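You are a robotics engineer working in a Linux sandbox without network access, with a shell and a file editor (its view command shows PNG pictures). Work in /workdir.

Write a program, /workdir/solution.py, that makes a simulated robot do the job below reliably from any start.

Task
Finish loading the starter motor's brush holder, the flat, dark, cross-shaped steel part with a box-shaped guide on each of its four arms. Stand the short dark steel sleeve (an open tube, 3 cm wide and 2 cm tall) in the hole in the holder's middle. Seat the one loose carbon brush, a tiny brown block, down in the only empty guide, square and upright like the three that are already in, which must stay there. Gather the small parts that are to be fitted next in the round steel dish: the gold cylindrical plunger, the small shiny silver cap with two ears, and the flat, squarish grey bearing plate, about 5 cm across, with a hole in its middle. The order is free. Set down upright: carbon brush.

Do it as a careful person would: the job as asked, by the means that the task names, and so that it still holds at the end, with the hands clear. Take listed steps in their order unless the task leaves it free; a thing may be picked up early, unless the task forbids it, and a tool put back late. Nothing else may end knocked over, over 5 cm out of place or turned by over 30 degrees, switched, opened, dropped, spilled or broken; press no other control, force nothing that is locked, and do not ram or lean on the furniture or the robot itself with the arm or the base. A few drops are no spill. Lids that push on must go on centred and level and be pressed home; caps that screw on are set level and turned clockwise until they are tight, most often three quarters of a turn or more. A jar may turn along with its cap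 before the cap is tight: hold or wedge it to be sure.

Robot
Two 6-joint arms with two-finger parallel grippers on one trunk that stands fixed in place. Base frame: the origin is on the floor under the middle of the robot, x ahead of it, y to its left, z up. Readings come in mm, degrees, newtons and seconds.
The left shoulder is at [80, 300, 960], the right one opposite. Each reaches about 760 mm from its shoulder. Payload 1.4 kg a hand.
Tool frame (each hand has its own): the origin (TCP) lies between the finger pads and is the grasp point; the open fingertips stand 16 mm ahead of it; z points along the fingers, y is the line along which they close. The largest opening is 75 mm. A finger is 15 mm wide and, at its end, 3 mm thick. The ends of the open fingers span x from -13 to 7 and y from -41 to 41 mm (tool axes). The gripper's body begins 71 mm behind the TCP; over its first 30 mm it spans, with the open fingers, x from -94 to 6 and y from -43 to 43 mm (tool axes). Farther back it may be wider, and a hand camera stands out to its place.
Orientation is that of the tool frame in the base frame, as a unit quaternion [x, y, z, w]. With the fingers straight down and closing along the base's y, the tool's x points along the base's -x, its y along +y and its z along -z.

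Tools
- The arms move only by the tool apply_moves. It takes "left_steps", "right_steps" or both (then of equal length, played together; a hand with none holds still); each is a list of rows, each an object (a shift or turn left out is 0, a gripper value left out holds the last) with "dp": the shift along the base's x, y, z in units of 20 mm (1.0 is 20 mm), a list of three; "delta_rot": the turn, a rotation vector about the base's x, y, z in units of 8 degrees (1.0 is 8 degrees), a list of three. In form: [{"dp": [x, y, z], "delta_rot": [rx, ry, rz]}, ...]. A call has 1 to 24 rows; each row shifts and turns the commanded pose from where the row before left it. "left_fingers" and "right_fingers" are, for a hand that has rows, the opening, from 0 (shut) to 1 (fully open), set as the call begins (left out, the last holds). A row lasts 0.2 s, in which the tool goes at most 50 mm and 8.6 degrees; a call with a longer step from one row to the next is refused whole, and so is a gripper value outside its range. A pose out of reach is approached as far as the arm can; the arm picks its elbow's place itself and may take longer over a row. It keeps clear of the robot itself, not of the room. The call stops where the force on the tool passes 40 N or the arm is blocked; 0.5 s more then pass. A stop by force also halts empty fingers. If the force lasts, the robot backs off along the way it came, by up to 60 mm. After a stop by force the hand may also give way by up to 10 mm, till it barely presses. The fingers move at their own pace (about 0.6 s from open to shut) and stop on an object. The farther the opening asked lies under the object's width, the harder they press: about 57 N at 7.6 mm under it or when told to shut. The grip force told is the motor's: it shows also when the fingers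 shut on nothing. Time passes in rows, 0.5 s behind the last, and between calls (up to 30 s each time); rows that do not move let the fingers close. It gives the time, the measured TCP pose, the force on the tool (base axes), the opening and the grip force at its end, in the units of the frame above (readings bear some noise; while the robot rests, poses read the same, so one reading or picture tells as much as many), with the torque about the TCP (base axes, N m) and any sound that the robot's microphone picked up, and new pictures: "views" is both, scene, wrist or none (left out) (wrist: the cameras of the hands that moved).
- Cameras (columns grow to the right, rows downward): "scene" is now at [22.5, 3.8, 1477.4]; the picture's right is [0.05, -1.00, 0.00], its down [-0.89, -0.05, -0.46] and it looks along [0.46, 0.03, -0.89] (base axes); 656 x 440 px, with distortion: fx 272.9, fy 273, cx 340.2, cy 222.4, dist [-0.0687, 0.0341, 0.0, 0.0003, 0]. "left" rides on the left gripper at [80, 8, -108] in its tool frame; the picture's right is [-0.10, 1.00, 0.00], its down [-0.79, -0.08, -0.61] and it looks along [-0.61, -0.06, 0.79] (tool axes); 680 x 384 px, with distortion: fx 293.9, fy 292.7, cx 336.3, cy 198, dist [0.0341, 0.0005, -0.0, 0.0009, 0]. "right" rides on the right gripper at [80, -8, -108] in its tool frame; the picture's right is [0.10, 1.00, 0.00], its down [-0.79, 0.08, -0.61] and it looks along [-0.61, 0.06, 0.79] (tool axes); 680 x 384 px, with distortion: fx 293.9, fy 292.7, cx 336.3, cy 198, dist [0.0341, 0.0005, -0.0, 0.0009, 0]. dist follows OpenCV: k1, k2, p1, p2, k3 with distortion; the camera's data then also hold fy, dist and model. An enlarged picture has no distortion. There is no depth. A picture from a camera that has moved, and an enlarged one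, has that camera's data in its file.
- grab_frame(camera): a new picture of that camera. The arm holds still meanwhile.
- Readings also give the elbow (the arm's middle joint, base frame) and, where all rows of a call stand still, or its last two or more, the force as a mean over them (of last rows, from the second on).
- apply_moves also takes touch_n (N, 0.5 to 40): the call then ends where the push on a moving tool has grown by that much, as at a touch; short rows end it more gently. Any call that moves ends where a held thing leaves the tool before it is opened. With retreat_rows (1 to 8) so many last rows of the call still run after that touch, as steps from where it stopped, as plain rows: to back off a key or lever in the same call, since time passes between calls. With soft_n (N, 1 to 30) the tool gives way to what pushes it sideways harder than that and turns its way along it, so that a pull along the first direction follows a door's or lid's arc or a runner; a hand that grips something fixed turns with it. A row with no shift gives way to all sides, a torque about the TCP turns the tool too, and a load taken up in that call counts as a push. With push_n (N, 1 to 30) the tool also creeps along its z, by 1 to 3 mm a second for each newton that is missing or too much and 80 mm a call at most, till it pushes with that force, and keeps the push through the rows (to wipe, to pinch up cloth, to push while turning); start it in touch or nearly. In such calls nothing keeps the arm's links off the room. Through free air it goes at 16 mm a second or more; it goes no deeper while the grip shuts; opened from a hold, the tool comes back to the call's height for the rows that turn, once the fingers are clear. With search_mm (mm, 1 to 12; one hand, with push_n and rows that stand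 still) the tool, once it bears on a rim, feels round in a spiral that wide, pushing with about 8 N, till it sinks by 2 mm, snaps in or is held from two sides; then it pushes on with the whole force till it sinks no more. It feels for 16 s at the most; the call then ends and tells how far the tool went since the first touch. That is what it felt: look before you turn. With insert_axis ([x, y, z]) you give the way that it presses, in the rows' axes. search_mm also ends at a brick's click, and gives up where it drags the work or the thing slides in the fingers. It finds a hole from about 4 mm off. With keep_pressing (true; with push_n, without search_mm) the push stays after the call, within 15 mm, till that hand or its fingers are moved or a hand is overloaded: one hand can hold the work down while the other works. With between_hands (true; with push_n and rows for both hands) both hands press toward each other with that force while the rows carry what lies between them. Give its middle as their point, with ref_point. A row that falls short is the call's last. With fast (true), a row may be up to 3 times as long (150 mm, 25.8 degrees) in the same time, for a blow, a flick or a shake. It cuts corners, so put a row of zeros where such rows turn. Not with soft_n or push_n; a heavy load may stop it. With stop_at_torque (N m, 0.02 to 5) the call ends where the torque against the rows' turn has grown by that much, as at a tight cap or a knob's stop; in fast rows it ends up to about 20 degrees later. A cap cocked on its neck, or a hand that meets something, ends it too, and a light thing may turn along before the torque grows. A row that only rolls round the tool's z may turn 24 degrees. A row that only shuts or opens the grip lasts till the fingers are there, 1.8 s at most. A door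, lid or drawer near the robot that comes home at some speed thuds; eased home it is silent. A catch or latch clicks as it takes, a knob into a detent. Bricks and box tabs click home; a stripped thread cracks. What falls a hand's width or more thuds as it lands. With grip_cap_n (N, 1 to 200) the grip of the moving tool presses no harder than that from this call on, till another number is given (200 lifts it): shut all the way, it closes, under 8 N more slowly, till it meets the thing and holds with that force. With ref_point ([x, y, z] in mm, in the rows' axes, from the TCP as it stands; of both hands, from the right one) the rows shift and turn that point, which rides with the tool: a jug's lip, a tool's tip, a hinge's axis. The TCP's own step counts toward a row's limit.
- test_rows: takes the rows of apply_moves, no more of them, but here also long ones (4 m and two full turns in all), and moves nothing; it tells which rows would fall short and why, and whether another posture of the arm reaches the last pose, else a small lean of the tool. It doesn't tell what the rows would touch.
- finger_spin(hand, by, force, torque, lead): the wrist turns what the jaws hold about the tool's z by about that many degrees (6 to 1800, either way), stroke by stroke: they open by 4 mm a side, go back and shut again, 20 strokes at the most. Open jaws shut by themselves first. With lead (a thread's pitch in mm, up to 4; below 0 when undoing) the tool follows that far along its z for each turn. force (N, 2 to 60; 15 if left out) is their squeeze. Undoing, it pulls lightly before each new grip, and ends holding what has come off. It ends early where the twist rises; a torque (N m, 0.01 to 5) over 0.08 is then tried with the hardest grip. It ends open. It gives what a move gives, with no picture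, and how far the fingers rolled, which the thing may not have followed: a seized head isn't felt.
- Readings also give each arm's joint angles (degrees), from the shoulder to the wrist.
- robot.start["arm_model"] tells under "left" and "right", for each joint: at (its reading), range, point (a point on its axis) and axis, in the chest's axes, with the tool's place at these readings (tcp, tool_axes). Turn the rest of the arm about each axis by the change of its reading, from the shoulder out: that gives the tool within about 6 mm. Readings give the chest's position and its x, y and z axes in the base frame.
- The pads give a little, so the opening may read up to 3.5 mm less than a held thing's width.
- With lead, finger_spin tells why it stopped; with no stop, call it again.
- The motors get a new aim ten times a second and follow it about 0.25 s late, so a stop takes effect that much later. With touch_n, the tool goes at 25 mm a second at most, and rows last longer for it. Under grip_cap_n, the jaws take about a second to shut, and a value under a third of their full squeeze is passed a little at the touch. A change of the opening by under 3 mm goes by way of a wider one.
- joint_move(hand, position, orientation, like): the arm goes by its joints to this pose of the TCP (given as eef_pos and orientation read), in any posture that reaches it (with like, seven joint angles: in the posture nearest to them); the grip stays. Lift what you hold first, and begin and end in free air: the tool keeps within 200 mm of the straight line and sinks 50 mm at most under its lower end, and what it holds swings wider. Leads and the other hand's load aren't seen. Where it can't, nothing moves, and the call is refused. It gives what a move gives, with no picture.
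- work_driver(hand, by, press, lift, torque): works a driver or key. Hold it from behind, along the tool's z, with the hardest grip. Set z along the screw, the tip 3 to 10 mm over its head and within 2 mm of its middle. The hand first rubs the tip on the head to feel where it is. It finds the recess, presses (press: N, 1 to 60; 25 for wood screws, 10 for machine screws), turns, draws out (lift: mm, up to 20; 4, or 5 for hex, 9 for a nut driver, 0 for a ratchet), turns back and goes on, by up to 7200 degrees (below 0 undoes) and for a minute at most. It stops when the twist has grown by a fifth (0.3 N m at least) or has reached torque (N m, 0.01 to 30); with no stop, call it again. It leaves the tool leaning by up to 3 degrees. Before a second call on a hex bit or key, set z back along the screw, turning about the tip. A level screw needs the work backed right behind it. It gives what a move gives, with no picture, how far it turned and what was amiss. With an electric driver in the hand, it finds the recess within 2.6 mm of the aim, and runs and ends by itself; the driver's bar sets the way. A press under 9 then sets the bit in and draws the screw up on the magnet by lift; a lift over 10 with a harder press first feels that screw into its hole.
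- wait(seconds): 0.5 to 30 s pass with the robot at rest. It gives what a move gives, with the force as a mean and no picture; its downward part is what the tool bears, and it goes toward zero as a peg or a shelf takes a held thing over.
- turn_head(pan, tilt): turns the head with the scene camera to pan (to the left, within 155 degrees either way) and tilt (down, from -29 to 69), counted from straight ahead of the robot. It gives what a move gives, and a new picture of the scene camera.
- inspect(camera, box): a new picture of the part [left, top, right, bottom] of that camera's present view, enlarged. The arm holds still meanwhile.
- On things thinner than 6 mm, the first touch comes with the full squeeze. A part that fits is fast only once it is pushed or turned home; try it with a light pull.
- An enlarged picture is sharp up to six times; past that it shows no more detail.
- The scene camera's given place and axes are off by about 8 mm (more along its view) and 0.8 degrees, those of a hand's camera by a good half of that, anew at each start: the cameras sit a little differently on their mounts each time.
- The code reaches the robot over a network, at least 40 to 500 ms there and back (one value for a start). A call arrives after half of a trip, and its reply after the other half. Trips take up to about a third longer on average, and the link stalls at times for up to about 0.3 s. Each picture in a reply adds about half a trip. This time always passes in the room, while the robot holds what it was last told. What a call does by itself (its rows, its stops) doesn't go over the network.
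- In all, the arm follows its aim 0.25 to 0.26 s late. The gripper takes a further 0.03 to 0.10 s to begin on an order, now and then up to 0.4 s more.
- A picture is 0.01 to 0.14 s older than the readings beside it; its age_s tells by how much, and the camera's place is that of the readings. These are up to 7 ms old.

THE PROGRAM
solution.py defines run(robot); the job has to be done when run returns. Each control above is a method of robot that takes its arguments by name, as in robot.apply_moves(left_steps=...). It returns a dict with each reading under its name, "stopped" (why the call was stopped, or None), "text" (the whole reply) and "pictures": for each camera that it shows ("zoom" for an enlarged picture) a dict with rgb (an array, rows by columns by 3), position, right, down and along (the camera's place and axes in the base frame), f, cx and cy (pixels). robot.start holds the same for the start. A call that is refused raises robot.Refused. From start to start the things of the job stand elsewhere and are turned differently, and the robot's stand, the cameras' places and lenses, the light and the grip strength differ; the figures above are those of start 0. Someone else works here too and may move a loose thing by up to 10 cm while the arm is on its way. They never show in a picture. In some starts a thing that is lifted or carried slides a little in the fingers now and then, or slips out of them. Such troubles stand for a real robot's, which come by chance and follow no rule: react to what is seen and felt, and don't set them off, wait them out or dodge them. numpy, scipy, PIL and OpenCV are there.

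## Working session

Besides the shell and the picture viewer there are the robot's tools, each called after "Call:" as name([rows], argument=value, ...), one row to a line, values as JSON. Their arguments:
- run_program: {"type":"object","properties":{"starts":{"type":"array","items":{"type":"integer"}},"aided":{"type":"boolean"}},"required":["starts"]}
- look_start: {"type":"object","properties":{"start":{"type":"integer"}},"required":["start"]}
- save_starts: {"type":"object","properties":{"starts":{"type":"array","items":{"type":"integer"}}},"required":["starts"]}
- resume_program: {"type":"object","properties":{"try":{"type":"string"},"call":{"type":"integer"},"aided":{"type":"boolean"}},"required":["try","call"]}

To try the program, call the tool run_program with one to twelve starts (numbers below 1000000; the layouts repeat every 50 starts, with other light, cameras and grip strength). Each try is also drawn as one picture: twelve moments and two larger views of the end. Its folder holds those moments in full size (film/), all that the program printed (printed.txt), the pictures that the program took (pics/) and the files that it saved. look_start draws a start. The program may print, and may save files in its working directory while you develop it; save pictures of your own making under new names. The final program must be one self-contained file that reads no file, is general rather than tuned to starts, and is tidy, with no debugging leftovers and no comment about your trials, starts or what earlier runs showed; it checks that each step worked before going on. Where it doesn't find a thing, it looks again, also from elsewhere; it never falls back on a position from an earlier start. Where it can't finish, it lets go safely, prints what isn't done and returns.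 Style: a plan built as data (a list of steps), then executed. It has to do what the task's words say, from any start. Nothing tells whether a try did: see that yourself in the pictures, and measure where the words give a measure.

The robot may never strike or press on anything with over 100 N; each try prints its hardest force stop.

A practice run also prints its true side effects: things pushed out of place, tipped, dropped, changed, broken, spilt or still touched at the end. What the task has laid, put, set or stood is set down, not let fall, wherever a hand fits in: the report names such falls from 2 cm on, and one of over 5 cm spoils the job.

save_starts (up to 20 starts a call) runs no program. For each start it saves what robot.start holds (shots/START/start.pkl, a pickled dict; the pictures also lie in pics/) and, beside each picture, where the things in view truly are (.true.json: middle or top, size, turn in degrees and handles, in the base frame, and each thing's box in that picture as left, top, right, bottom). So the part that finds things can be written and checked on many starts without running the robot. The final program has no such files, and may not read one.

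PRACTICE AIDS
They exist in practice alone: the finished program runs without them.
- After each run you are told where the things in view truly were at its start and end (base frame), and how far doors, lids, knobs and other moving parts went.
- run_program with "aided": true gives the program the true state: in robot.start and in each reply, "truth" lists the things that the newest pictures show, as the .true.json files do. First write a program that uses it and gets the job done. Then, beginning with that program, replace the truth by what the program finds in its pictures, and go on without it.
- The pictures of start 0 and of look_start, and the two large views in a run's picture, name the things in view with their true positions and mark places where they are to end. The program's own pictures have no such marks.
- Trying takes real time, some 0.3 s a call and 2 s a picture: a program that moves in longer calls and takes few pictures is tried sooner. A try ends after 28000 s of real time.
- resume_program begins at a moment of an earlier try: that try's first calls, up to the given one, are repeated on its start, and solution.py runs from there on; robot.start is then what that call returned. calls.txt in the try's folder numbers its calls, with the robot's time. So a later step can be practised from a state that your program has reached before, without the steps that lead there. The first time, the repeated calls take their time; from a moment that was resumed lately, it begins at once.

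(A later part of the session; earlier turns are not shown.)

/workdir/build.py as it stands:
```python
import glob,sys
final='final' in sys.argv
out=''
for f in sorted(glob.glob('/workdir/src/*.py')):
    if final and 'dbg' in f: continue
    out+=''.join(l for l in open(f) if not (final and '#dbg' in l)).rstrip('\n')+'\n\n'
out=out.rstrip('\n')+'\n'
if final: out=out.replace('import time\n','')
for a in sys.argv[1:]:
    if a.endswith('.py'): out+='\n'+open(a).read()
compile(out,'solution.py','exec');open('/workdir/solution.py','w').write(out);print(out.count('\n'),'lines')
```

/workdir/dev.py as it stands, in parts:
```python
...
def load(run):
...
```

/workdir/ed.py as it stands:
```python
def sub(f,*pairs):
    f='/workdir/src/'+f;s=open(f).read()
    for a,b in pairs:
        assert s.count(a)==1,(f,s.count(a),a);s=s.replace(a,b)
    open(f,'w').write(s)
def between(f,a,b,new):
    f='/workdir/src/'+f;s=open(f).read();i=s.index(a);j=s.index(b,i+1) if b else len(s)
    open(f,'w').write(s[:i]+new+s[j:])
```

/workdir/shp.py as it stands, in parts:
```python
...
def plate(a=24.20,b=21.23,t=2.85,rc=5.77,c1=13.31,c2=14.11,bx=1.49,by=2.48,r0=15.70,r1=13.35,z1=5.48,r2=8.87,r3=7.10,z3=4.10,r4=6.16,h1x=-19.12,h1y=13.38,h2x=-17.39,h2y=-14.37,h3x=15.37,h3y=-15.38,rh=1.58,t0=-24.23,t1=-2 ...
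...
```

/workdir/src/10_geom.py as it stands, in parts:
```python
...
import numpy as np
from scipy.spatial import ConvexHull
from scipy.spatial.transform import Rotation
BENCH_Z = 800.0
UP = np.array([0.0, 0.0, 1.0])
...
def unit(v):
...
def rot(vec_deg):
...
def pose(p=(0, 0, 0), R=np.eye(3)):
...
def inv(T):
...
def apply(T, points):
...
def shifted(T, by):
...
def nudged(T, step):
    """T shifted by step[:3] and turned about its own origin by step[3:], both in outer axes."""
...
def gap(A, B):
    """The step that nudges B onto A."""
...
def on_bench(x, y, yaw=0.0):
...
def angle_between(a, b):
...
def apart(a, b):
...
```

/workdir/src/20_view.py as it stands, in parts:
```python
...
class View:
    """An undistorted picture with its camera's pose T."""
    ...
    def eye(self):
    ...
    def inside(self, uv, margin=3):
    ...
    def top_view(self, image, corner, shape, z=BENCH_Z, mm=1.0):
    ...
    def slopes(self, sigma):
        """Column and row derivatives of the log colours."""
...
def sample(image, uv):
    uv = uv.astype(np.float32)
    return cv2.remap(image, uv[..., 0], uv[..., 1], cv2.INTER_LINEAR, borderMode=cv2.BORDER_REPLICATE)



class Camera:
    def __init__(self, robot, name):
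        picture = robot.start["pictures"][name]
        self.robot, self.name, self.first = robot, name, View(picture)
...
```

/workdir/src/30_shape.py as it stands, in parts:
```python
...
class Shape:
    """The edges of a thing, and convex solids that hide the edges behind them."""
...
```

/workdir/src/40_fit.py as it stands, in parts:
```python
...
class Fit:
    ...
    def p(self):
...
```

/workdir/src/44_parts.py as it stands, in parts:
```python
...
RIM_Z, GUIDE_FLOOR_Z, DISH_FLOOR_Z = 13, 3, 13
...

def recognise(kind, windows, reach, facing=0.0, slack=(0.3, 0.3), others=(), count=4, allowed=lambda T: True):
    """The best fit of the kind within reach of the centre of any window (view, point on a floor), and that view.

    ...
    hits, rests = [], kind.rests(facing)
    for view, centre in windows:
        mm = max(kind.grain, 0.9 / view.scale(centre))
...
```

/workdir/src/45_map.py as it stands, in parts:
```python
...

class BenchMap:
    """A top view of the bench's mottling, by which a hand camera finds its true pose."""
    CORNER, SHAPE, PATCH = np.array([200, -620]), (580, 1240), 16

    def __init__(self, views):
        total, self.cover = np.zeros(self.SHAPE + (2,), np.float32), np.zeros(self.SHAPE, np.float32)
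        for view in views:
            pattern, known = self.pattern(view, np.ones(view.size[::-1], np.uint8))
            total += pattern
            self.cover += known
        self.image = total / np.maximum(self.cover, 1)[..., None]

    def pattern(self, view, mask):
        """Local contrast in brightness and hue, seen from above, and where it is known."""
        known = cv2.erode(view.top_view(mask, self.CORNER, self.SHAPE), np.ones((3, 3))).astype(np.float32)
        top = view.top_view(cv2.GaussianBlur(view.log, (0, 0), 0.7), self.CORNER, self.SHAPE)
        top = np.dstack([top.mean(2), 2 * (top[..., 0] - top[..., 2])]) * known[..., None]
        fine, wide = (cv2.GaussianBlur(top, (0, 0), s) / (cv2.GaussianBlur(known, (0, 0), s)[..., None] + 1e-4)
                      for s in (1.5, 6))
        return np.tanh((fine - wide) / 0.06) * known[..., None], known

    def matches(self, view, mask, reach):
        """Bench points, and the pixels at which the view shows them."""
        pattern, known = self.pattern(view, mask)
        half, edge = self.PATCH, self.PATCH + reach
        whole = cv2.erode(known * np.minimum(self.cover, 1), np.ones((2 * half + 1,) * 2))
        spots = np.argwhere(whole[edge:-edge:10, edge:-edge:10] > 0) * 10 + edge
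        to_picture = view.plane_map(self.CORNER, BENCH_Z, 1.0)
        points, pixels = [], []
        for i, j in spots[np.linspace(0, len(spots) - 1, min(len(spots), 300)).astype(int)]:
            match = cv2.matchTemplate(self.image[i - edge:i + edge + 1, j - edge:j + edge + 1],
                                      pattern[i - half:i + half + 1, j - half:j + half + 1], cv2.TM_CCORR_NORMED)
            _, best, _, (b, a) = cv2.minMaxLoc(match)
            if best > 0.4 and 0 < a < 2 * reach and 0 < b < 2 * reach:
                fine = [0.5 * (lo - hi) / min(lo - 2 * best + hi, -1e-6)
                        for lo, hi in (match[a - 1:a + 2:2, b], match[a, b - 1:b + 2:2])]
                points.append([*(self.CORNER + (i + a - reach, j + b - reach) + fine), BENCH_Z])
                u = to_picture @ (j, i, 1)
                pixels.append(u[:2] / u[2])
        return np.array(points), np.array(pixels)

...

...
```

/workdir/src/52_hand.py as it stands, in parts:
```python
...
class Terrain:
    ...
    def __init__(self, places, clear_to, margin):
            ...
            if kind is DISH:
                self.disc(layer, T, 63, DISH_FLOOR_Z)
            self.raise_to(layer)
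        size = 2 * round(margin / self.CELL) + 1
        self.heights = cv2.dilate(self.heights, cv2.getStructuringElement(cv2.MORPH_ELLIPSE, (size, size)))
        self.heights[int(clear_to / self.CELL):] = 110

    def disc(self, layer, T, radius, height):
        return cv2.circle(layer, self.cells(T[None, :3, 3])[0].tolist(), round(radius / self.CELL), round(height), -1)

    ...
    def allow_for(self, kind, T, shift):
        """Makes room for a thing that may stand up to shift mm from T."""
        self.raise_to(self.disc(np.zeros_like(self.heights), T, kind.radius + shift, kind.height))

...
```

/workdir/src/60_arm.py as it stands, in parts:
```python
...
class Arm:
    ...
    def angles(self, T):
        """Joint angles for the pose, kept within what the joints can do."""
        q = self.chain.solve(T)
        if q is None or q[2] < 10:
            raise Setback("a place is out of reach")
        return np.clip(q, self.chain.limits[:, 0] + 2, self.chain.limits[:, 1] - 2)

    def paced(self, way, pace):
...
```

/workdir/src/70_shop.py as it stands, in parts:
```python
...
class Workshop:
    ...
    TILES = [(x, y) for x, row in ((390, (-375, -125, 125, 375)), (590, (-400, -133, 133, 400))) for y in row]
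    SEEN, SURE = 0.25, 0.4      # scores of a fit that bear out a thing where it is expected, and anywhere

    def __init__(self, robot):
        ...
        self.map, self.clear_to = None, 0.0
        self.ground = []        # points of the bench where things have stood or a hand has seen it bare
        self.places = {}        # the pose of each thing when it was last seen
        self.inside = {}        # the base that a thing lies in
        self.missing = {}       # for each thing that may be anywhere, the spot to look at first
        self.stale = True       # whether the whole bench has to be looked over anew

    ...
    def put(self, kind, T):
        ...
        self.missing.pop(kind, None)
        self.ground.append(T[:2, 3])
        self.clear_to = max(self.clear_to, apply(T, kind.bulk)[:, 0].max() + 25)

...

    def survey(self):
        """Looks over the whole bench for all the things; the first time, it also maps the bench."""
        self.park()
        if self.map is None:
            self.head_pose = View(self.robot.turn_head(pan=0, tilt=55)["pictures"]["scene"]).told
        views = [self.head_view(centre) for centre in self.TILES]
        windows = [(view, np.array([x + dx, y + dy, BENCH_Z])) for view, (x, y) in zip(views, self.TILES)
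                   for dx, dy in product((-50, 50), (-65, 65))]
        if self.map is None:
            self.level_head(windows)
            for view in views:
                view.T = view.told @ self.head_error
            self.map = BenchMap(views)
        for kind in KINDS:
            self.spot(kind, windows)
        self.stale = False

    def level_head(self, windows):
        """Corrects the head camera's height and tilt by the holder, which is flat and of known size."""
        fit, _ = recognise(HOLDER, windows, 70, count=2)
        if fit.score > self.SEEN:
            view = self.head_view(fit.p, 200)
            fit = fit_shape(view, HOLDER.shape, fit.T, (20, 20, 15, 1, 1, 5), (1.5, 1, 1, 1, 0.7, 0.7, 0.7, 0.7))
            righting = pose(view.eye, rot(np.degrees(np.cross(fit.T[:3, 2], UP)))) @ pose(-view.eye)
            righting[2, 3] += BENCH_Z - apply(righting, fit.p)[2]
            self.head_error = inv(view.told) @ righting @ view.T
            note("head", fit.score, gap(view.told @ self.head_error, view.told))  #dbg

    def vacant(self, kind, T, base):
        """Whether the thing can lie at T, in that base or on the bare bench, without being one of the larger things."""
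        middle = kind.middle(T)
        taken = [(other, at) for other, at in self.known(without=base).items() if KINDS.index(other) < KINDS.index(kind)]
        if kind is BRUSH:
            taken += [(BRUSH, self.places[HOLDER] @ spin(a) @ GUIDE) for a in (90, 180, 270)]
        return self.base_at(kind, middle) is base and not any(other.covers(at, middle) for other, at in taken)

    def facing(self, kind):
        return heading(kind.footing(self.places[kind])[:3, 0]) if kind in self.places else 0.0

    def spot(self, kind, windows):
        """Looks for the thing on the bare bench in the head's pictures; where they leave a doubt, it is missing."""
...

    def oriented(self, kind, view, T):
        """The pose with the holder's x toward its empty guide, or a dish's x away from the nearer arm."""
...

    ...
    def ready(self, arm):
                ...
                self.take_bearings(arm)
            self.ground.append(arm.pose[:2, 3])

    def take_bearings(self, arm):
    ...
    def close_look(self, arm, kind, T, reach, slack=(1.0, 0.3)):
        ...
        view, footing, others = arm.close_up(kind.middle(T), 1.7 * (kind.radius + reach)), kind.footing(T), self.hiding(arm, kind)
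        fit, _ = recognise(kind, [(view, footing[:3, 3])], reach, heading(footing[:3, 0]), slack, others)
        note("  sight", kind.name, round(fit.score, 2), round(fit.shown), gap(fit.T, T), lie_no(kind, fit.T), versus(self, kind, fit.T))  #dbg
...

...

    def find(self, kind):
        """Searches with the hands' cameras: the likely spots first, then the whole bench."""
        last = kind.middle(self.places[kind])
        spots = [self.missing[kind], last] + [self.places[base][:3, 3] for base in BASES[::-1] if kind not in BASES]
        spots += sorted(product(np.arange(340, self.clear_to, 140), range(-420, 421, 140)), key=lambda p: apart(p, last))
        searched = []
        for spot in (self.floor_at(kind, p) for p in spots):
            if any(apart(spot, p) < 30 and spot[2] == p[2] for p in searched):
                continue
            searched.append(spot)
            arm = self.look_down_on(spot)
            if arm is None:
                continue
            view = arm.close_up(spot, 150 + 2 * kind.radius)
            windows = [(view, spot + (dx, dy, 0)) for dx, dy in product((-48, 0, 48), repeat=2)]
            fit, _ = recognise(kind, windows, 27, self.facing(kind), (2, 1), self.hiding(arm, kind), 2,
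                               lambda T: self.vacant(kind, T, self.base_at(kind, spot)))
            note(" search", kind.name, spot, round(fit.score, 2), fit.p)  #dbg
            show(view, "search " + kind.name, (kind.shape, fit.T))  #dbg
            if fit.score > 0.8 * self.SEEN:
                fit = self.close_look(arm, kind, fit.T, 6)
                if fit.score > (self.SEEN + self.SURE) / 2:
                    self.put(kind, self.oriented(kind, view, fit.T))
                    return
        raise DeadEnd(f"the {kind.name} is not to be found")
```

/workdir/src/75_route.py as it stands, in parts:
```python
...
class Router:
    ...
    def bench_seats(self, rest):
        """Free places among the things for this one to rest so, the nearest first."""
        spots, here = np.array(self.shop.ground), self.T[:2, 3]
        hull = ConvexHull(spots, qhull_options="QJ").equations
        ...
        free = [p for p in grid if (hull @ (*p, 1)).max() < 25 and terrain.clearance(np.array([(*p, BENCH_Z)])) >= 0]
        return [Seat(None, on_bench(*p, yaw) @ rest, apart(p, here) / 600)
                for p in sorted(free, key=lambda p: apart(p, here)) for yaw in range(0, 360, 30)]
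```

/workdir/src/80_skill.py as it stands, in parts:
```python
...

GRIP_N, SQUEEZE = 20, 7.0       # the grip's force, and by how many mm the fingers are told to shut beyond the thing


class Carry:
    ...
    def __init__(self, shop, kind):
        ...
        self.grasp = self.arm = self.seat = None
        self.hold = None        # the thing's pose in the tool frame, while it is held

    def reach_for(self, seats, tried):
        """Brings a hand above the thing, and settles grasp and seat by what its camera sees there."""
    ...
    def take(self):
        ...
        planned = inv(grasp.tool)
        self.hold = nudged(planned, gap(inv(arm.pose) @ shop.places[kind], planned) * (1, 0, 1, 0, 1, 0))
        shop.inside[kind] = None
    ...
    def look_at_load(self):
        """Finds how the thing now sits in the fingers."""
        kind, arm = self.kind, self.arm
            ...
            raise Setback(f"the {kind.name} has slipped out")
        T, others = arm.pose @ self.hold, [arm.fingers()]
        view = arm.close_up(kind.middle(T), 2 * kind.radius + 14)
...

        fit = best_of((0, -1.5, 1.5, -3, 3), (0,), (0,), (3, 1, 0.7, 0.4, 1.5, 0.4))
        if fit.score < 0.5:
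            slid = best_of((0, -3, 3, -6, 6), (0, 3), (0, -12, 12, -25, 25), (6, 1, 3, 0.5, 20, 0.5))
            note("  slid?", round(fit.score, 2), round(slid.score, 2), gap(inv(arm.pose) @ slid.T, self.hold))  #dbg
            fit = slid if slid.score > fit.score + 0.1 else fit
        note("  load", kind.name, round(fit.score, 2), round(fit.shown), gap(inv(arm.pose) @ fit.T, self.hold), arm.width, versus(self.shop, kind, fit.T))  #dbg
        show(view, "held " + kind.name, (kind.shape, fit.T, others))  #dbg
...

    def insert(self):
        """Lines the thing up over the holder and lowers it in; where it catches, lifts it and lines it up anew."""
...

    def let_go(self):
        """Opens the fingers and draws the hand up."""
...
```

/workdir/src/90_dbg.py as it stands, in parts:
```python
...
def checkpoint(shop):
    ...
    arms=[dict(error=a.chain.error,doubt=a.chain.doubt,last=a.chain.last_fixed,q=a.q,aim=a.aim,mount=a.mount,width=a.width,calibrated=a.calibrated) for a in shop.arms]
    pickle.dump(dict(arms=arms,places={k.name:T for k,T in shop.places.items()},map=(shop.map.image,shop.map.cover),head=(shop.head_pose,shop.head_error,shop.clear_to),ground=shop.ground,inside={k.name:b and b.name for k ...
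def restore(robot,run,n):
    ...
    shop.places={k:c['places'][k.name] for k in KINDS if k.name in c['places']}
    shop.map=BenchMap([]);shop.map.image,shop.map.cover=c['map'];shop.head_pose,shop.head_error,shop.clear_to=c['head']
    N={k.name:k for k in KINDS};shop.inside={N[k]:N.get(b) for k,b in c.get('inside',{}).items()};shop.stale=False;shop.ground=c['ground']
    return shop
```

```bash
cd /workdir; cp -r src src_ctx5; cat > p1.py <<'E'
from ed import *
# ---- map
between('45_map.py','class BenchMap:','    def pattern(','''class BenchMap:
    """A top view of the bench: where it is clear, and its mottling, by which a hand camera finds its true pose."""
    CORNER, SHAPE, PATCH = np.array([200, -620]), (580, 1240), 16

    def __init__(self, views):
        total, self.cover = np.zeros(self.SHAPE + (2,), np.float32), np.zeros(self.SHAPE, np.float32)
        for view in views:
            pattern, known = self.pattern(view, np.ones(view.size[::-1], np.uint8))
            total += pattern
            self.cover += known
        self.image = total / np.maximum(self.cover, 1)[..., None]
        _, labels, stats, _ = cv2.connectedComponentsWithStats(cv2.erode(1 - self.marks(views), disc(5)))
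        bare = cv2.dilate(np.uint8(labels == 1 + stats[1:, cv2.CC_STAT_AREA].argmax()), disc(5))
        self.clear = np.uint8(binary_fill_holes(bare))      # the bare bench and what stands free on it
        self.fringed = cv2.morphologyEx(np.pad(self.clear, 95), cv2.MORPH_CLOSE, disc(90))[95:-95, 95:-95]

    def marks(self, views):
        """Where the pictures show something else than the bench's soft mottling."""
        total, cover = np.zeros(self.SHAPE + (4,), np.float32), np.zeros(self.SHAPE + (1,), np.float32)
        for view in views:
            sharp = np.sqrt(sum(((a - b) ** 2).mean(2) for a, b in zip(view.slopes(0.8), view.slopes(2.5))))
            known = cv2.erode(view.top_view(np.ones_like(sharp), self.CORNER, self.SHAPE), disc(3))[..., None]
            total += view.top_view(np.dstack([sharp, view.log]), self.CORNER, self.SHAPE) * known
            cover += known
        top = cv2.GaussianBlur(total / np.maximum(cover, 0.01), (0, 0), 1.2)
        top -= np.median(top[180:380, 400:840], (0, 1))
        return np.uint8((top[..., 0] > 0.022) | (np.abs(top[..., 1:].mean(2)) > 1) | (np.ptp(top[..., 1:], axis=2) > 0.4))

    def cells(self, points):
        """Columns and rows."""
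        return np.clip(np.round(np.atleast_2d(points)[:, :2] - self.CORNER), 0, np.array(self.SHAPE) - 1).astype(np.int32)[:, ::-1]

    def shadow(self, points, eye):
        """What a body with those corners stands on or hides from the eye, widened by a margin."""
        hidden = eye + (points - eye) * (BENCH_Z - eye[2]) / (points[:, 2:] - eye[2])
        hull = cv2.convexHull(self.cells(np.vstack([points, hidden])))
        return cv2.dilate(cv2.fillConvexPoly(np.zeros(self.SHAPE, np.uint8), hull, 1), disc(4))

    def is_clear(self, points):
        column, row = self.cells(points).T
        return self.clear[row, column] > 0

    def blobs(self, marks):
        """The middle and the reach of each cluster of marks, the largest first."""
        count, labels = cv2.connectedComponents(cv2.dilate(marks, disc(4)))
        clusters = sorted((np.argwhere((labels == k) & (marks > 0)) for k in range(1, count)), key=len, reverse=True)
        return [(np.r_[self.CORNER + (cells.min(0) + cells.max(0)) / 2, BENCH_Z], np.ptp(cells, axis=0).max() / 2 + 12)
                for cells in clusters if len(cells) > 60]

''')
sub('10_geom.py',('from scipy.spatial import ConvexHull','from scipy.ndimage import binary_fill_holes\nfrom scipy.spatial import ConvexHull'))
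sub('20_view.py',('''borderMode=cv2.BORDER_REPLICATE)


''','''borderMode=cv2.BORDER_REPLICATE)


def disc(radius):
    return cv2.getStructuringElement(cv2.MORPH_ELLIPSE, (2 * radius + 1,) * 2)

'''))
sub('52_hand.py',('''        size = 2 * round(margin / self.CELL) + 1
        self.heights = cv2.dilate(self.heights, cv2.getStructuringElement(cv2.MORPH_ELLIPSE, (size, size)))
''','''        self.heights = cv2.dilate(self.heights, disc(round(margin / self.CELL)))
'''),('self.disc(layer, T, 63','self.fill(layer, T, 63'),('def disc(self','def fill(self'),('self.disc(np','self.fill(np'))
sub('44_parts.py',('def recognise(kind, windows, reach, facing','def recognise(kind, windows, facing'),
 ('''within reach of the centre of any window (view, point on a floor), and that view.''','''in any window (a view, a point on a floor and the reach round it), and that view.'''),
 ('for view, centre in windows:','for view, centre, reach in windows:'))
# ---- arm
sub('60_arm.py',('''        """Joint angles for the pose, kept within what the joints can do."""
        q = self.chain.solve(T)
        if q is None or q[2] < 10:
            raise Setback("a place is out of reach")
        return np.clip(q, self.chain.limits[:, 0] + 2, self.chain.limits[:, 1] - 2)
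''','''        """Joint angles for the pose, drawn in toward the shoulder and kept within what the joints can do."""
        inward = unit((self.chain.points[0] - T[:3, 3]) * (1, 1, 0))
        for by in range(0, 400, 2):
            q = self.chain.solve(shifted(T, by * inward))
            if q is not None and q[2] > 10:
                return np.clip(q, self.chain.limits[:, 0] + 2, self.chain.limits[:, 1] - 2)
        raise Setback("a place is out of reach")
'''))
# ---- shop
sub('70_shop.py',('''        self.ground = []        # points of the bench where things have stood or a hand has seen it bare
''',''),('        self.ground.append(T[:2, 3])\n',''),('            self.ground.append(arm.pose[:2, 3])\n',''),
('SEEN, SURE = 0.25, 0.4 ','SEEN, SURE = 0.25, 0.32'),
('        self.stale = True ','        self.strays = []        # where the head saw something on the clear bench that it couldn\'t name\n        self.stale = True '),
('[(view, footing[:3, 3])], reach, heading','[(view, footing[:3, 3], reach)], heading'))
between('70_shop.py','    def survey(self):','    def vacant(','''    def survey(self):
        """Looks over the whole bench for all the things; the first time, it also maps the bench."""
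        self.park()
        if self.map is None:
            self.head_pose = View(self.robot.turn_head(pan=0, tilt=55)["pictures"]["scene"]).told
        views = [self.head_view(centre) for centre in self.TILES]
        if self.map is None:
            self.level_head(views)
            for view in views:
                view.T = view.told @ self.head_error
            self.map = BenchMap(views)
        marks = self.map.marks(views)
        for kind in KINDS:
            if self.spot(kind, views, marks):
                shadow = self.map.shadow(apply(self.places[kind], kind.bulk), views[0].eye)
                marks[shadow > 0] = 0
                self.map.clear = np.uint8(binary_fill_holes(self.map.clear | shadow))
        self.strays = [centre for centre, _ in self.map.blobs(marks & self.map.clear)]
        note("strays", *self.strays)  #dbg
        self.stale = False

    def windows(self, views, blobs):
        """Each blob with the tile that shows it best."""
        return [(min(zip(views, self.TILES), key=lambda tile: apart(centre, tile[1]))[0], centre, reach) for centre, reach in blobs]

    def level_head(self, views):
        """Corrects the head camera's height and tilt by the holder, which is flat and of known size."""
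        rough = BenchMap(views)
        fit, _ = recognise(HOLDER, self.windows(views, rough.blobs(rough.marks(views) & rough.fringed)), count=2)
        if fit.score > self.SEEN:
            view = self.head_view(fit.p, 200)
            fit = fit_shape(view, HOLDER.shape, fit.T, (20, 20, 15, 1, 1, 5), (1.5, 1, 1, 1, 0.7, 0.7, 0.7, 0.7))
            righting = pose(view.eye, rot(np.degrees(np.cross(fit.T[:3, 2], UP)))) @ pose(-view.eye)
            righting[2, 3] += BENCH_Z - apply(righting, fit.p)[2]
            self.head_error = inv(view.told) @ righting @ view.T
            note("head", fit.score, gap(view.told @ self.head_error, view.told))  #dbg

''')
between('70_shop.py','    def spot(self','    def oriented(','''    def spot(self, kind, views, marks):
        """Looks for the thing among the marks on the bench, and tells whether it is there.

        What stands close to the bench's edge or its clutter counts only for a thing that hasn't been seen yet."""
        for area in (self.map.clear, self.map.fringed)[:1 if kind in self.places else 2]:
            blobs = self.map.blobs(marks & area)
            if kind is DISH:
                blobs = [(np.array([x, y, BENCH_Z]), 140) for x, y in self.TILES]
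            fit, view = recognise(kind, self.windows(views, blobs), self.facing(kind), count=2,
                                  allowed=lambda T: self.vacant(kind, T, None))
            note("spot", kind.name, round(fit.score, 2), fit.p, round(fit.yaw), lie_no(kind, fit.T), versus(self, kind, fit.T))  #dbg
            if fit.score > self.SURE:
                break
        if self.inside.get(kind) is None and fit.score > self.SURE:
            self.put(kind, self.oriented(kind, view, fit.T))
            return True
        if self.inside.get(kind) is None or fit.score > self.SURE:
            self.places.setdefault(kind, fit.T if fit.score else on_bench(*self.TILES[1]))
            self.lose(kind)
        return False

''')
between('70_shop.py','    def find(self',None,'''    def find(self, kind):
        """Searches with the hands' cameras: where the head saw something, and where the head can't see well."""
        last, dish = kind.middle(self.places[kind]), self.places[DISH][:3, 3]
        spots = [*sorted(self.strays, key=lambda p: apart(p, last))[:4], self.missing[kind], dish, self.places[HOLDER][:3, 3],
                 dish + 90 * unit(dish * (1, 1, 0))]
        searched = []
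        for spot in (self.floor_at(kind, p) for p in spots):
            if any(apart(spot, p) < 20 and spot[2] == p[2] for p in searched):
                continue
            searched.append(spot)
            arm = self.look_down_on(spot)
            if arm is None:
                continue
            view = arm.close_up(spot, 110 + 2 * kind.radius)
            windows = [(view, spot + (dx, dy, 0), 28) for dx, dy in product((-26, 26), repeat=2)]
            fit, _ = recognise(kind, windows, self.facing(kind), (2, 1), self.hiding(arm, kind), 2,
                               lambda T: self.vacant(kind, T, self.base_at(kind, spot)))
            note(" search", kind.name, spot, round(fit.score, 2), fit.p)  #dbg
            show(view, "search " + kind.name, (kind.shape, fit.T))  #dbg
            if fit.score > 0.8 * self.SEEN:
                fit = self.close_look(arm, kind, fit.T, 6)
                if fit.score > self.SURE:
                    self.put(kind, self.oriented(kind, view, fit.T))
                    return
        raise DeadEnd(f"the {kind.name} is not to be found")
''')
between('75_route.py','        spots, here = np.array','        return [Seat(None','''        here, terrain = self.T[:2, 3], self.shop.terrain(self.kind.radius + 22, without=self.kind)
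        for base in set(BASES) & set(self.shop.missing):
            terrain.allow_for(base, self.shop.places[base], 120)
        free = [p for p in product(range(320, 620, 35), range(-400, 401, 35))
                if terrain.clearance(np.array([(*p, BENCH_Z)])) >= 0
                and self.shop.map.is_clear(apply(on_bench(*p), circle(self.kind.radius + 30, 0))).all()]
''')
# ---- skill
sub('80_skill.py',('''        self.hold = None        # the thing's pose in the tool frame, while it is held
''','''        self.hold = None        # the thing's pose in the tool frame, while it is held
        self.gripped = None     # the same, as the fingers took it or as it has since slid
'''),('self.hold = nudged(planned,','self.hold = self.gripped = nudged(planned,'),
('"""Finds how the thing now sits in the fingers."""','"""Finds how the thing now sits in the fingers: it may slide and swing along the pads."""'),
('T, others = arm.pose @ self.hold, [arm.fingers()]','T, others = arm.pose @ self.gripped, [arm.fingers()]'),
('(3, 1, 0.7, 0.4, 1.5, 0.4)','(3, 0.2, 0.7, 0.3, 1.5, 0.3)'),('(6, 1, 3, 0.5, 20, 0.5)','(6, 0.2, 3, 0.3, 20, 0.3)'),
('''            fit = slid if slid.score > fit.score + 0.1 else fit
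''','''            if slid.score > fit.score + 0.1:
                fit, self.gripped = slid, inv(arm.pose) @ slid.T
'''),('gap(inv(arm.pose) @ fit.T, self.hold), arm.width','gap(inv(arm.pose) @ fit.T, self.gripped), arm.width'))
between('80_skill.py','    def insert(self','    def let_go(','''    def off_seat(self):
        """How far the thing is beside its seat in the holder, as a share of the room it has there, and how far above."""
        miss = gap(inv(self.shop.places[HOLDER]) @ self.arm.pose @ self.hold, self.seat.offset)
        note("   off seat", miss)  #dbg
        return np.hypot(*(miss[:2] / ROOM[self.kind])), miss[2]

    def insert(self):
        """Lines the thing up over the holder and lowers it in; where it catches, lifts it and lines it up anew."""
        shop, kind, arm = self.shop, self.kind, self.arm
        rim = RIM_Z - self.seat.offset[2, 3]
        arm.land(self.goal(6))
        for _ in range(20):
            arm.land(self.goal(6), 0.5)
            self.look_at_seat(4)
            if self.off_seat()[0] > 1.1:
                continue
            arm.land(self.goal(-6), 0)
            aside, above = self.off_seat()
            if aside > 1.2 or above > rim - 1.8:
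                continue
            arm.press_down(shifted(over_rim(self.goal(), shop.places[HOLDER]), -2 * UP))
            self.look_at_seat(4)
            aside, above = self.off_seat()
            # The guide holds a brush as soon as it is under the rim; the sleeve has still to clear the floor plate.
            if (aside < 1.3 and above < rim - 2.5) if kind is BRUSH else (aside < 0.8 and above < 5):
                return
        raise Setback(f"the {kind.name} doesn't go in")

''')
sub('80_skill.py',('shut beyond the thing\n','shut beyond the thing\nROOM = {BRUSH: (3.0, 1.3), SLEEVE: (1.4, 1.4)}      # mm to either side in the holder, along its x and y\n'))
sub('90_dbg.py',(",ground=shop.ground",",clear=shop.map.clear"),(";shop.ground=c['ground']",";shop.map.clear=c['clear']"),("shop.map=BenchMap([])","shop.map=BenchMap.__new__(BenchMap)"))
E
python p1.py; cat fake.py | head -50; cat > t31.py <<'E'
exec(open('dev.py').read())
import sys
class Replay:
    Refused=KeyError
    def __init__(s,L):
        s.start=L[0][2];k=[i for i,l in enumerate(L) if l[0]=='turn_head'][0];s.L=L[k:]
        for l in L[:k+10]:
            for t in l[2].get('truth') or []: DBG['truth'][t['name']]=t
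    def turn_head(s,**k): return s.L.pop(0)[2]
    inspect=turn_head
for d in sys.argv[1:]:
    DBG['truth']={};DBG['lines']=[];DBG['on']=True
    shop=Workshop(Replay(load(d)));shop.park=lambda:0;t=time.time();shop.survey()
    print(d,round(time.time()-t),' '.join(f"{l[9:].split('[')[0].split()[-2][:5]} {l.split('[')[0].split()[-1]}" for l in DBG['lines'] if ' spot' in l),'err',max(round(np.hypot(*(np.array(DBG['truth'][TRUE_NAME[k]]['centre'][:2])-T[:2,3]))) for k,T in shop.places.items()),list(shop.missing),shop.strays)
E
python t31.py 017_start16 017_start27 018_start{61,67,50,55,59,63,64,52}
```

```text
# offline dry run: ideal arm, true places, no pictures -> tests planner and motion code
from dev import *
import json,sys
class Fake:
    class Refused(Exception):pass
    def __init__(s,S):
        s.start=S;s.T={h:pose(S[h+'_eef_pos'],Rotation.from_quat(S[h+'_orientation']).as_matrix()) for h in('left','right')};s.w={h:75 for h in s.T};s.rows=0;s.calls=0;s.held=0
        s.C={h:Chain(S,h) for h in s.T};s.min3=99
    def apply_moves(s,**kw):
        h='left' if 'left_steps' in kw else 'right';assert 1<=len(kw[h+'_steps'])<=24;s.calls+=1
        for r in kw[h+'_steps']:
            st=np.r_[np.array(r['dp'])*20,np.array(r['delta_rot'])*8];assert np.linalg.norm(st[:3])<=50 and np.linalg.norm(st[3:])<=8.6
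            s.T[h]=nudged(s.T[h],st);s.rows+=1;q=s.C[h].inverse(s.T[h]);s.min3=min(s.min3,q[2])
        if h+'_fingers' in kw:s.w[h]=max(kw[h+'_fingers']*75,s.held)
        return {h+'_eef_pos':s.T[h][:3,3],h+'_orientation':Rotation.from_matrix(s.T[h][:3,:3]).as_quat(),h+'_gripper_width':s.w[h],'stopped':None}
def truth(n):
    tr={}
    for f in glob.glob(f'shots/{n}/pics/*.true.json'):
        J=json.load(open(f));J=J if isinstance(J,list) else J.get('things',J)
        for x in J:tr[x['name']]=x
    return tr
if __name__=='__main__':
  Arm.PLAY=Arm.PLAY*0
  Workshop.take_bearings=lambda *a:None;Workshop.sight=lambda *a:True;Carry.look_at_load=lambda s:None
  Carry.insert=lambda s:s.arm.land(s.goal(-3))
  lines=[]
  import dev
  dev.note=lambda *a,**k:lines.append(a) if a[0]=='route' else None
  for n in map(int,sys.argv[1:]):
    S=pickle.load(open(f'shots/{n}/start.pkl','rb'));tr=truth(n)
    if any(TRUE_NAME[k] not in tr for k in KINDS):print(n,'not all shown');continue
    R=Fake(S);shop=Workshop(R);shop.park();t=time.time();out=[]
    for a in shop.arms:a.calibrated=True
    for k in KINDS:x=tr[TRUE_NAME[k]];T=on_bench(*x['centre'][:2],x.get('yaw',0));shop.put(k,shop.oriented(k,None,T) if k is DISH else T)
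    for step in PLAN:
        for _ in range(3):
            c=Carry(shop,step.kind)
            try:
                c.reach_for(step.seats,[]);R.held=c.grasp.width;c.take();c.bring();c.set_down();R.held=0;c.let_go();a=lines[-1]
                out.append(f"{a[1].split()[-1][:5]}:{a[3][0]}{a[5]}/{a[2]:.1f}"+('' if c.seat.base else '>'))
                if c.seat.base:break
            except Setback as e:out.append('!'+str(e));break
    print(n,*out,f'| {R.calls}c j3>{R.min3:.0f} {time.time()-t:.0f}s',all(s.done(shop) for s in PLAN))
017_start16 11 holde 0.7 dish 0.63 plung 0.46 plate 0.65 cap 0.51 sleev 0.77 brush 0.34 err 3 [] []
017_start27 14 holde 0.68 dish 0.62 plung 0.44 plate 0.59 cap 0.41 sleev 0.74 brush 0.5 err 12 [] [array([ 700.50,  155.00,  800.00]), array([ 517.50,  327.00,  800.00]), array([ 393.00, -107.50,  800.00]), array([ 702.00,  300.00,  800.00]), array([ 393.00, -231.50,  800.00])]
018_start61 12 holde 0.63 dish 0.61 plung 0.5 plate 0.6 cap 0.5 sleev 0.73 brush 0.3 brush 0.35 err 782 [] [array([ 487.00, -234.50,  800.00]), array([ 609.50,   91.00,  800.00])]
018_start67 14 holde 0.68 dish 0.59 plung 0.4 plate 0.57 cap 0.34 sleev 0.69 brush 0.4 err 13 [] [array([399.50, -51.00, 800.00]), array([ 400.00,   51.50,  800.00]), array([ 686.50,  231.00,  800.00]), array([ 521.50,  379.00,  800.00]), array([ 399.50, -178.50,  800.00])]
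018_start50 11 holde 0.68 dish 0.68 plung 0.5 plate 0.66 cap 0.49 sleev 0.78 brush 0.53 err 8 [] [array([ 577.00,  179.00,  800.00])]
018_start55 11 holde 0.7 dish 0.71 plung 0.42 plate 0.66 cap 0.48 sleev 0.76 brush 0.62 err 9 [] []
018_start59 12 holde 0.69 dish 0.56 plung 0.46 plate 0.62 cap 0.49 sleev 0.76 brush 0.39 err 5 [] [array([ 633.50,  104.50,  800.00])]
018_start63 14 holde 0.72 dish 0.61 plung 0.46 plate 0.64 cap 0.51 sleev 0.76 brush 0.36 err 18 [] [array([ 482.50,  393.00,  800.00])]
018_start64 12 holde 0.68 dish 0.61 plung 0.5 plate 0.65 cap 0.53 sleev 0.71 brush 0.52 err 5 [] []
018_start52 11 holde 0.71 dish 0.58 plung 0.48 plate 0.59 cap 0.52 sleev 0.79 brush 0.55 err 3 [] []
```

```bash
cd /workdir; cat > p2.py <<'E'
from ed import *
sub('45_map.py',('1 - self.marks(views), disc(5)','1 - self.marks(views), disc(9)'),('.argmax()), disc(5))','.argmax()), disc(9))'),
("[95:-95, 95:-95]\n","[95:-95, 95:-95]\n        self.stains = np.zeros_like(self.clear)             # marks that belong to the bench\n"))
sub('70_shop.py',('''        if self.map is None:
            self.head_pose = View(''','''        first = self.map is None
        if first:
            self.head_pose = View('''),('''        if self.map is None:
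            self.level_head''','''        if first:
            self.level_head'''),('marks = self.map.marks(views)\n','marks = self.map.marks(views) & ~self.map.stains\n'),
('''        self.strays = [centre''','''        if first and not self.missing:
            self.map.stains = cv2.dilate(marks, disc(2))
        self.strays = [centre'''),('self.facing(kind), count=2,\n                                  allowed','self.facing(kind), count=6 if kind is BRUSH else 2,\n                                  allowed'),
('''            if fit.score > self.SURE:
                break''','''            if fit.score > self.SEEN:
                break'''),('is None and fit.score > self.SURE:','is None and fit.score > self.SEEN:'))
E
python p2.py;python t31.py 017_start16 017_start27 018_start{61,67,50,55,59,63,64,52} | sed 's/array//g;s/,  800.00//g'
```

```text
017_start16 10 holde 0.7 dish 0.63 plung 0.46 plate 0.65 cap 0.51 sleev 0.77 brush 0.49 err 3 [] []
017_start27 11 holde 0.68 dish 0.62 plung 0.44 plate 0.59 cap 0.41 sleev 0.74 brush 0.5 err 12 [] [([ 517.50,  327.00]), ([ 702.00,  300.00])]
018_start61 9 holde 0.63 dish 0.61 plung 0.5 plate 0.6 cap 0.5 sleev 0.73 brush 0.46 err 5 [] []
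018_start67 10 holde 0.68 dish 0.59 plung 0.4 plate 0.57 cap 0.34 sleev 0.69 brush 0.4 err 13 [] [([ 521.50,  379.00])]
018_start50 11 holde 0.68 dish 0.68 plung 0.5 plate 0.66 cap 0.49 sleev 0.78 brush 0.53 err 8 [] [([ 577.00,  179.00])]
018_start55 9 holde 0.7 dish 0.71 plung 0.42 plate 0.66 cap 0.48 sleev 0.76 brush 0.62 err 9 [] []
018_start59 13 holde 0.69 dish 0.56 plung 0.09 plung 0.46 plate 0.62 cap 0.49 sleev 0.76 brush 0.66 err 5 [] [([ 630.50,  111.00])]
018_start63 10 holde 0.72 dish 0.61 plung 0.46 plate 0.64 cap 0.51 sleev 0.76 brush 0.51 err 18 [] [([ 482.50,  393.00])]
018_start64 9 holde 0.68 dish 0.61 plung 0.5 plate 0.65 cap 0.53 sleev 0.71 brush 0.52 err 5 [] []
018_start52 10 holde 0.71 dish 0.58 plung 0.48 plate 0.59 cap 0.52 sleev 0.79 brush 0.55 err 3 [] []
```

```bash
cd /workdir; cat >> dev.py <<'E'
def looks(run,tag=None,L=None):
    """yields n,tag,view,fitT,others(T list),truth for the close-ups of a run"""
    d=sorted(glob.glob(f'/workdir/runs/{run}*'))[0];L=L or pickle.load(open(d+'/log.pkl','rb'));tr={};at=[];w=[];W={}
    for n,kw,r in L:
        for t in r.get('truth') or []: tr[t['name']]=t
        W.update({k:v for k,v in r.items() if k.endswith('gripper_width')})
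        at.append(dict(tr));w.append(W.get(kw.get('camera','')+'_gripper_width'))
    for n,tg,VT,T,oth in pickle.load(open(d+'/views.pkl','rb')):
        if tag and tg!=tag: continue
        p=dict(L[n][2]['pictures']['zoom']);p['rgb']=cv2.imdecode(p['rgb'],1);v=View(p);v.T=VT;v.width=w[n]
        yield n,tg,v,T,oth,at[n]
E
cat > t32.py <<'E'
exec(open('dev.py').read())
import sys
for d in sys.argv[1:]:
  for n,tg,v,T,oth,tr in looks(d,'sleeve'):
    t=tr['keeper sleeve'];h=tr['brush holder']
    if apart(t['centre'],h['centre'])>6: continue
    H=[o for o in oth[1:] if apart(o[:3,3],T[:3,3])<8][0]
    others=[(finger_solids(v.width),oth[0]),(HOLDER.shape,H)];top=apply(T,17.5*UP);T0=pose(top-17.5*UP)
    out=[]
    for a in [None]+list(range(0,360,45)):
        S=T0 if a is None else pose(top,rot(6*rot((0,0,a))[:,0]))@pose(-17.5*UP)
        f=fit_shape(v,SLEEVE.shape,S,(2,2,1.5,4,4,8),(0.9,0.7,0.5,0.4),others)
        out.append((f.score,angle_between(f.T[:3,2],UP),gap(f.T,H)[:3]))
    print(d,n,t['tilt'],t['foot_top_z'],' '.join(f'{s:.2f}/{a:.1f}' for s,a,_ in out),max(out,key=lambda o:o[0])[2])
E
python t32.py 017_start27
```

```text
017_start27 227 6 [799.0, 822.0] 0.83/1.1 0.86/5.6 0.81/5.7 0.80/6.5 0.82/6.0 0.82/6.3 0.80/4.7 0.78/3.8 0.85/5.7 [ 0.79  1.56  2.41]
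```

```bash
cd /workdir; sed -i 's/out.append((f.score,/out.append((f.score*f.shown,/; s/{s:.2f}\/{a:.1f}/{s:.0f}\/{a:.1f}/' t32.py; python t32.py 017_start27
cat > e11.py <<'E'
# drop tests: every part is let slip once at a random moment of its carry; then looked at
def _run(robot):
    import random
    robot=Recorder(robot);shop=Workshop(robot);rnd=random.Random(int(abs(robot.start['left_eef_pos'][0]*977+robot.start['right_eef_pos'][1]*131)))
    for step in PLAN:
        c=Carry(shop,step.kind)
        try:
            shop.make_sure_of(step.base,step.kind);c.reach_for(step.seats,[]);c.take();arm=c.arm
            call=arm._call;cut=rnd.uniform(.1,1)
            def slip(steps,**o):
                k=max(1,int(len(steps)*cut))
                if len(steps)<8: return call(steps,**o)
                call(steps[:k]);z=DBG['truth'][TRUE_NAME[step.kind]]['centre'];DBG['from']=z
                call(list(steps[k:k+2])+[np.zeros(6)]*4,**{arm.side+'_fingers':(c.grasp.width+1.0)/75});arm.aim=arm.q
                raise Setback('slip')
            arm._call=slip
            try: c.bring()
            except Setback as e: pass
            del arm._call
            c.withdraw();arm.rest()
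            t=DBG['truth'][TRUE_NAME[step.kind]]
            shop.look_down_on(shop.floor_at(step.kind,t['centre']));a=[a for a in shop.arms if np.linalg.norm(gap(a.pose,a.home))>40][0]
            t=DBG['truth'][TRUE_NAME[step.kind]];v=a.close_up(np.array(t['centre']),2*step.kind.radius+25);show(v,'drop '+step.kind.name,(Shape(1),np.eye(4)))
            b=shop.base_at(step.kind,t['centre'])
            note(step.kind.name,'from z',DBG['from'][2],'moved',round(apart(DBG['from'],t['centre'])),'z',t['centre'][2],'tilt',t.get('tilt'),b and b.name,loud=True)
            shop.places[step.kind]=on_bench(*t['centre'][:2],t.get('yaw',0));shop.missing.pop(step.kind,None)
        except Setback as e:
            note('SETBACK',step.kind.name,e,loud=True);c.give_up()
    shop.survey()
E
python build.py e11.py
```

```text
017_start27 227 6 [799.0, 822.0] 152/1.1 180/5.6 167/5.7 159/6.5 143/6.0 160/6.3 161/4.7 160/3.8 176/5.7 [ 0.79  1.56  2.41]
1894 lines
```

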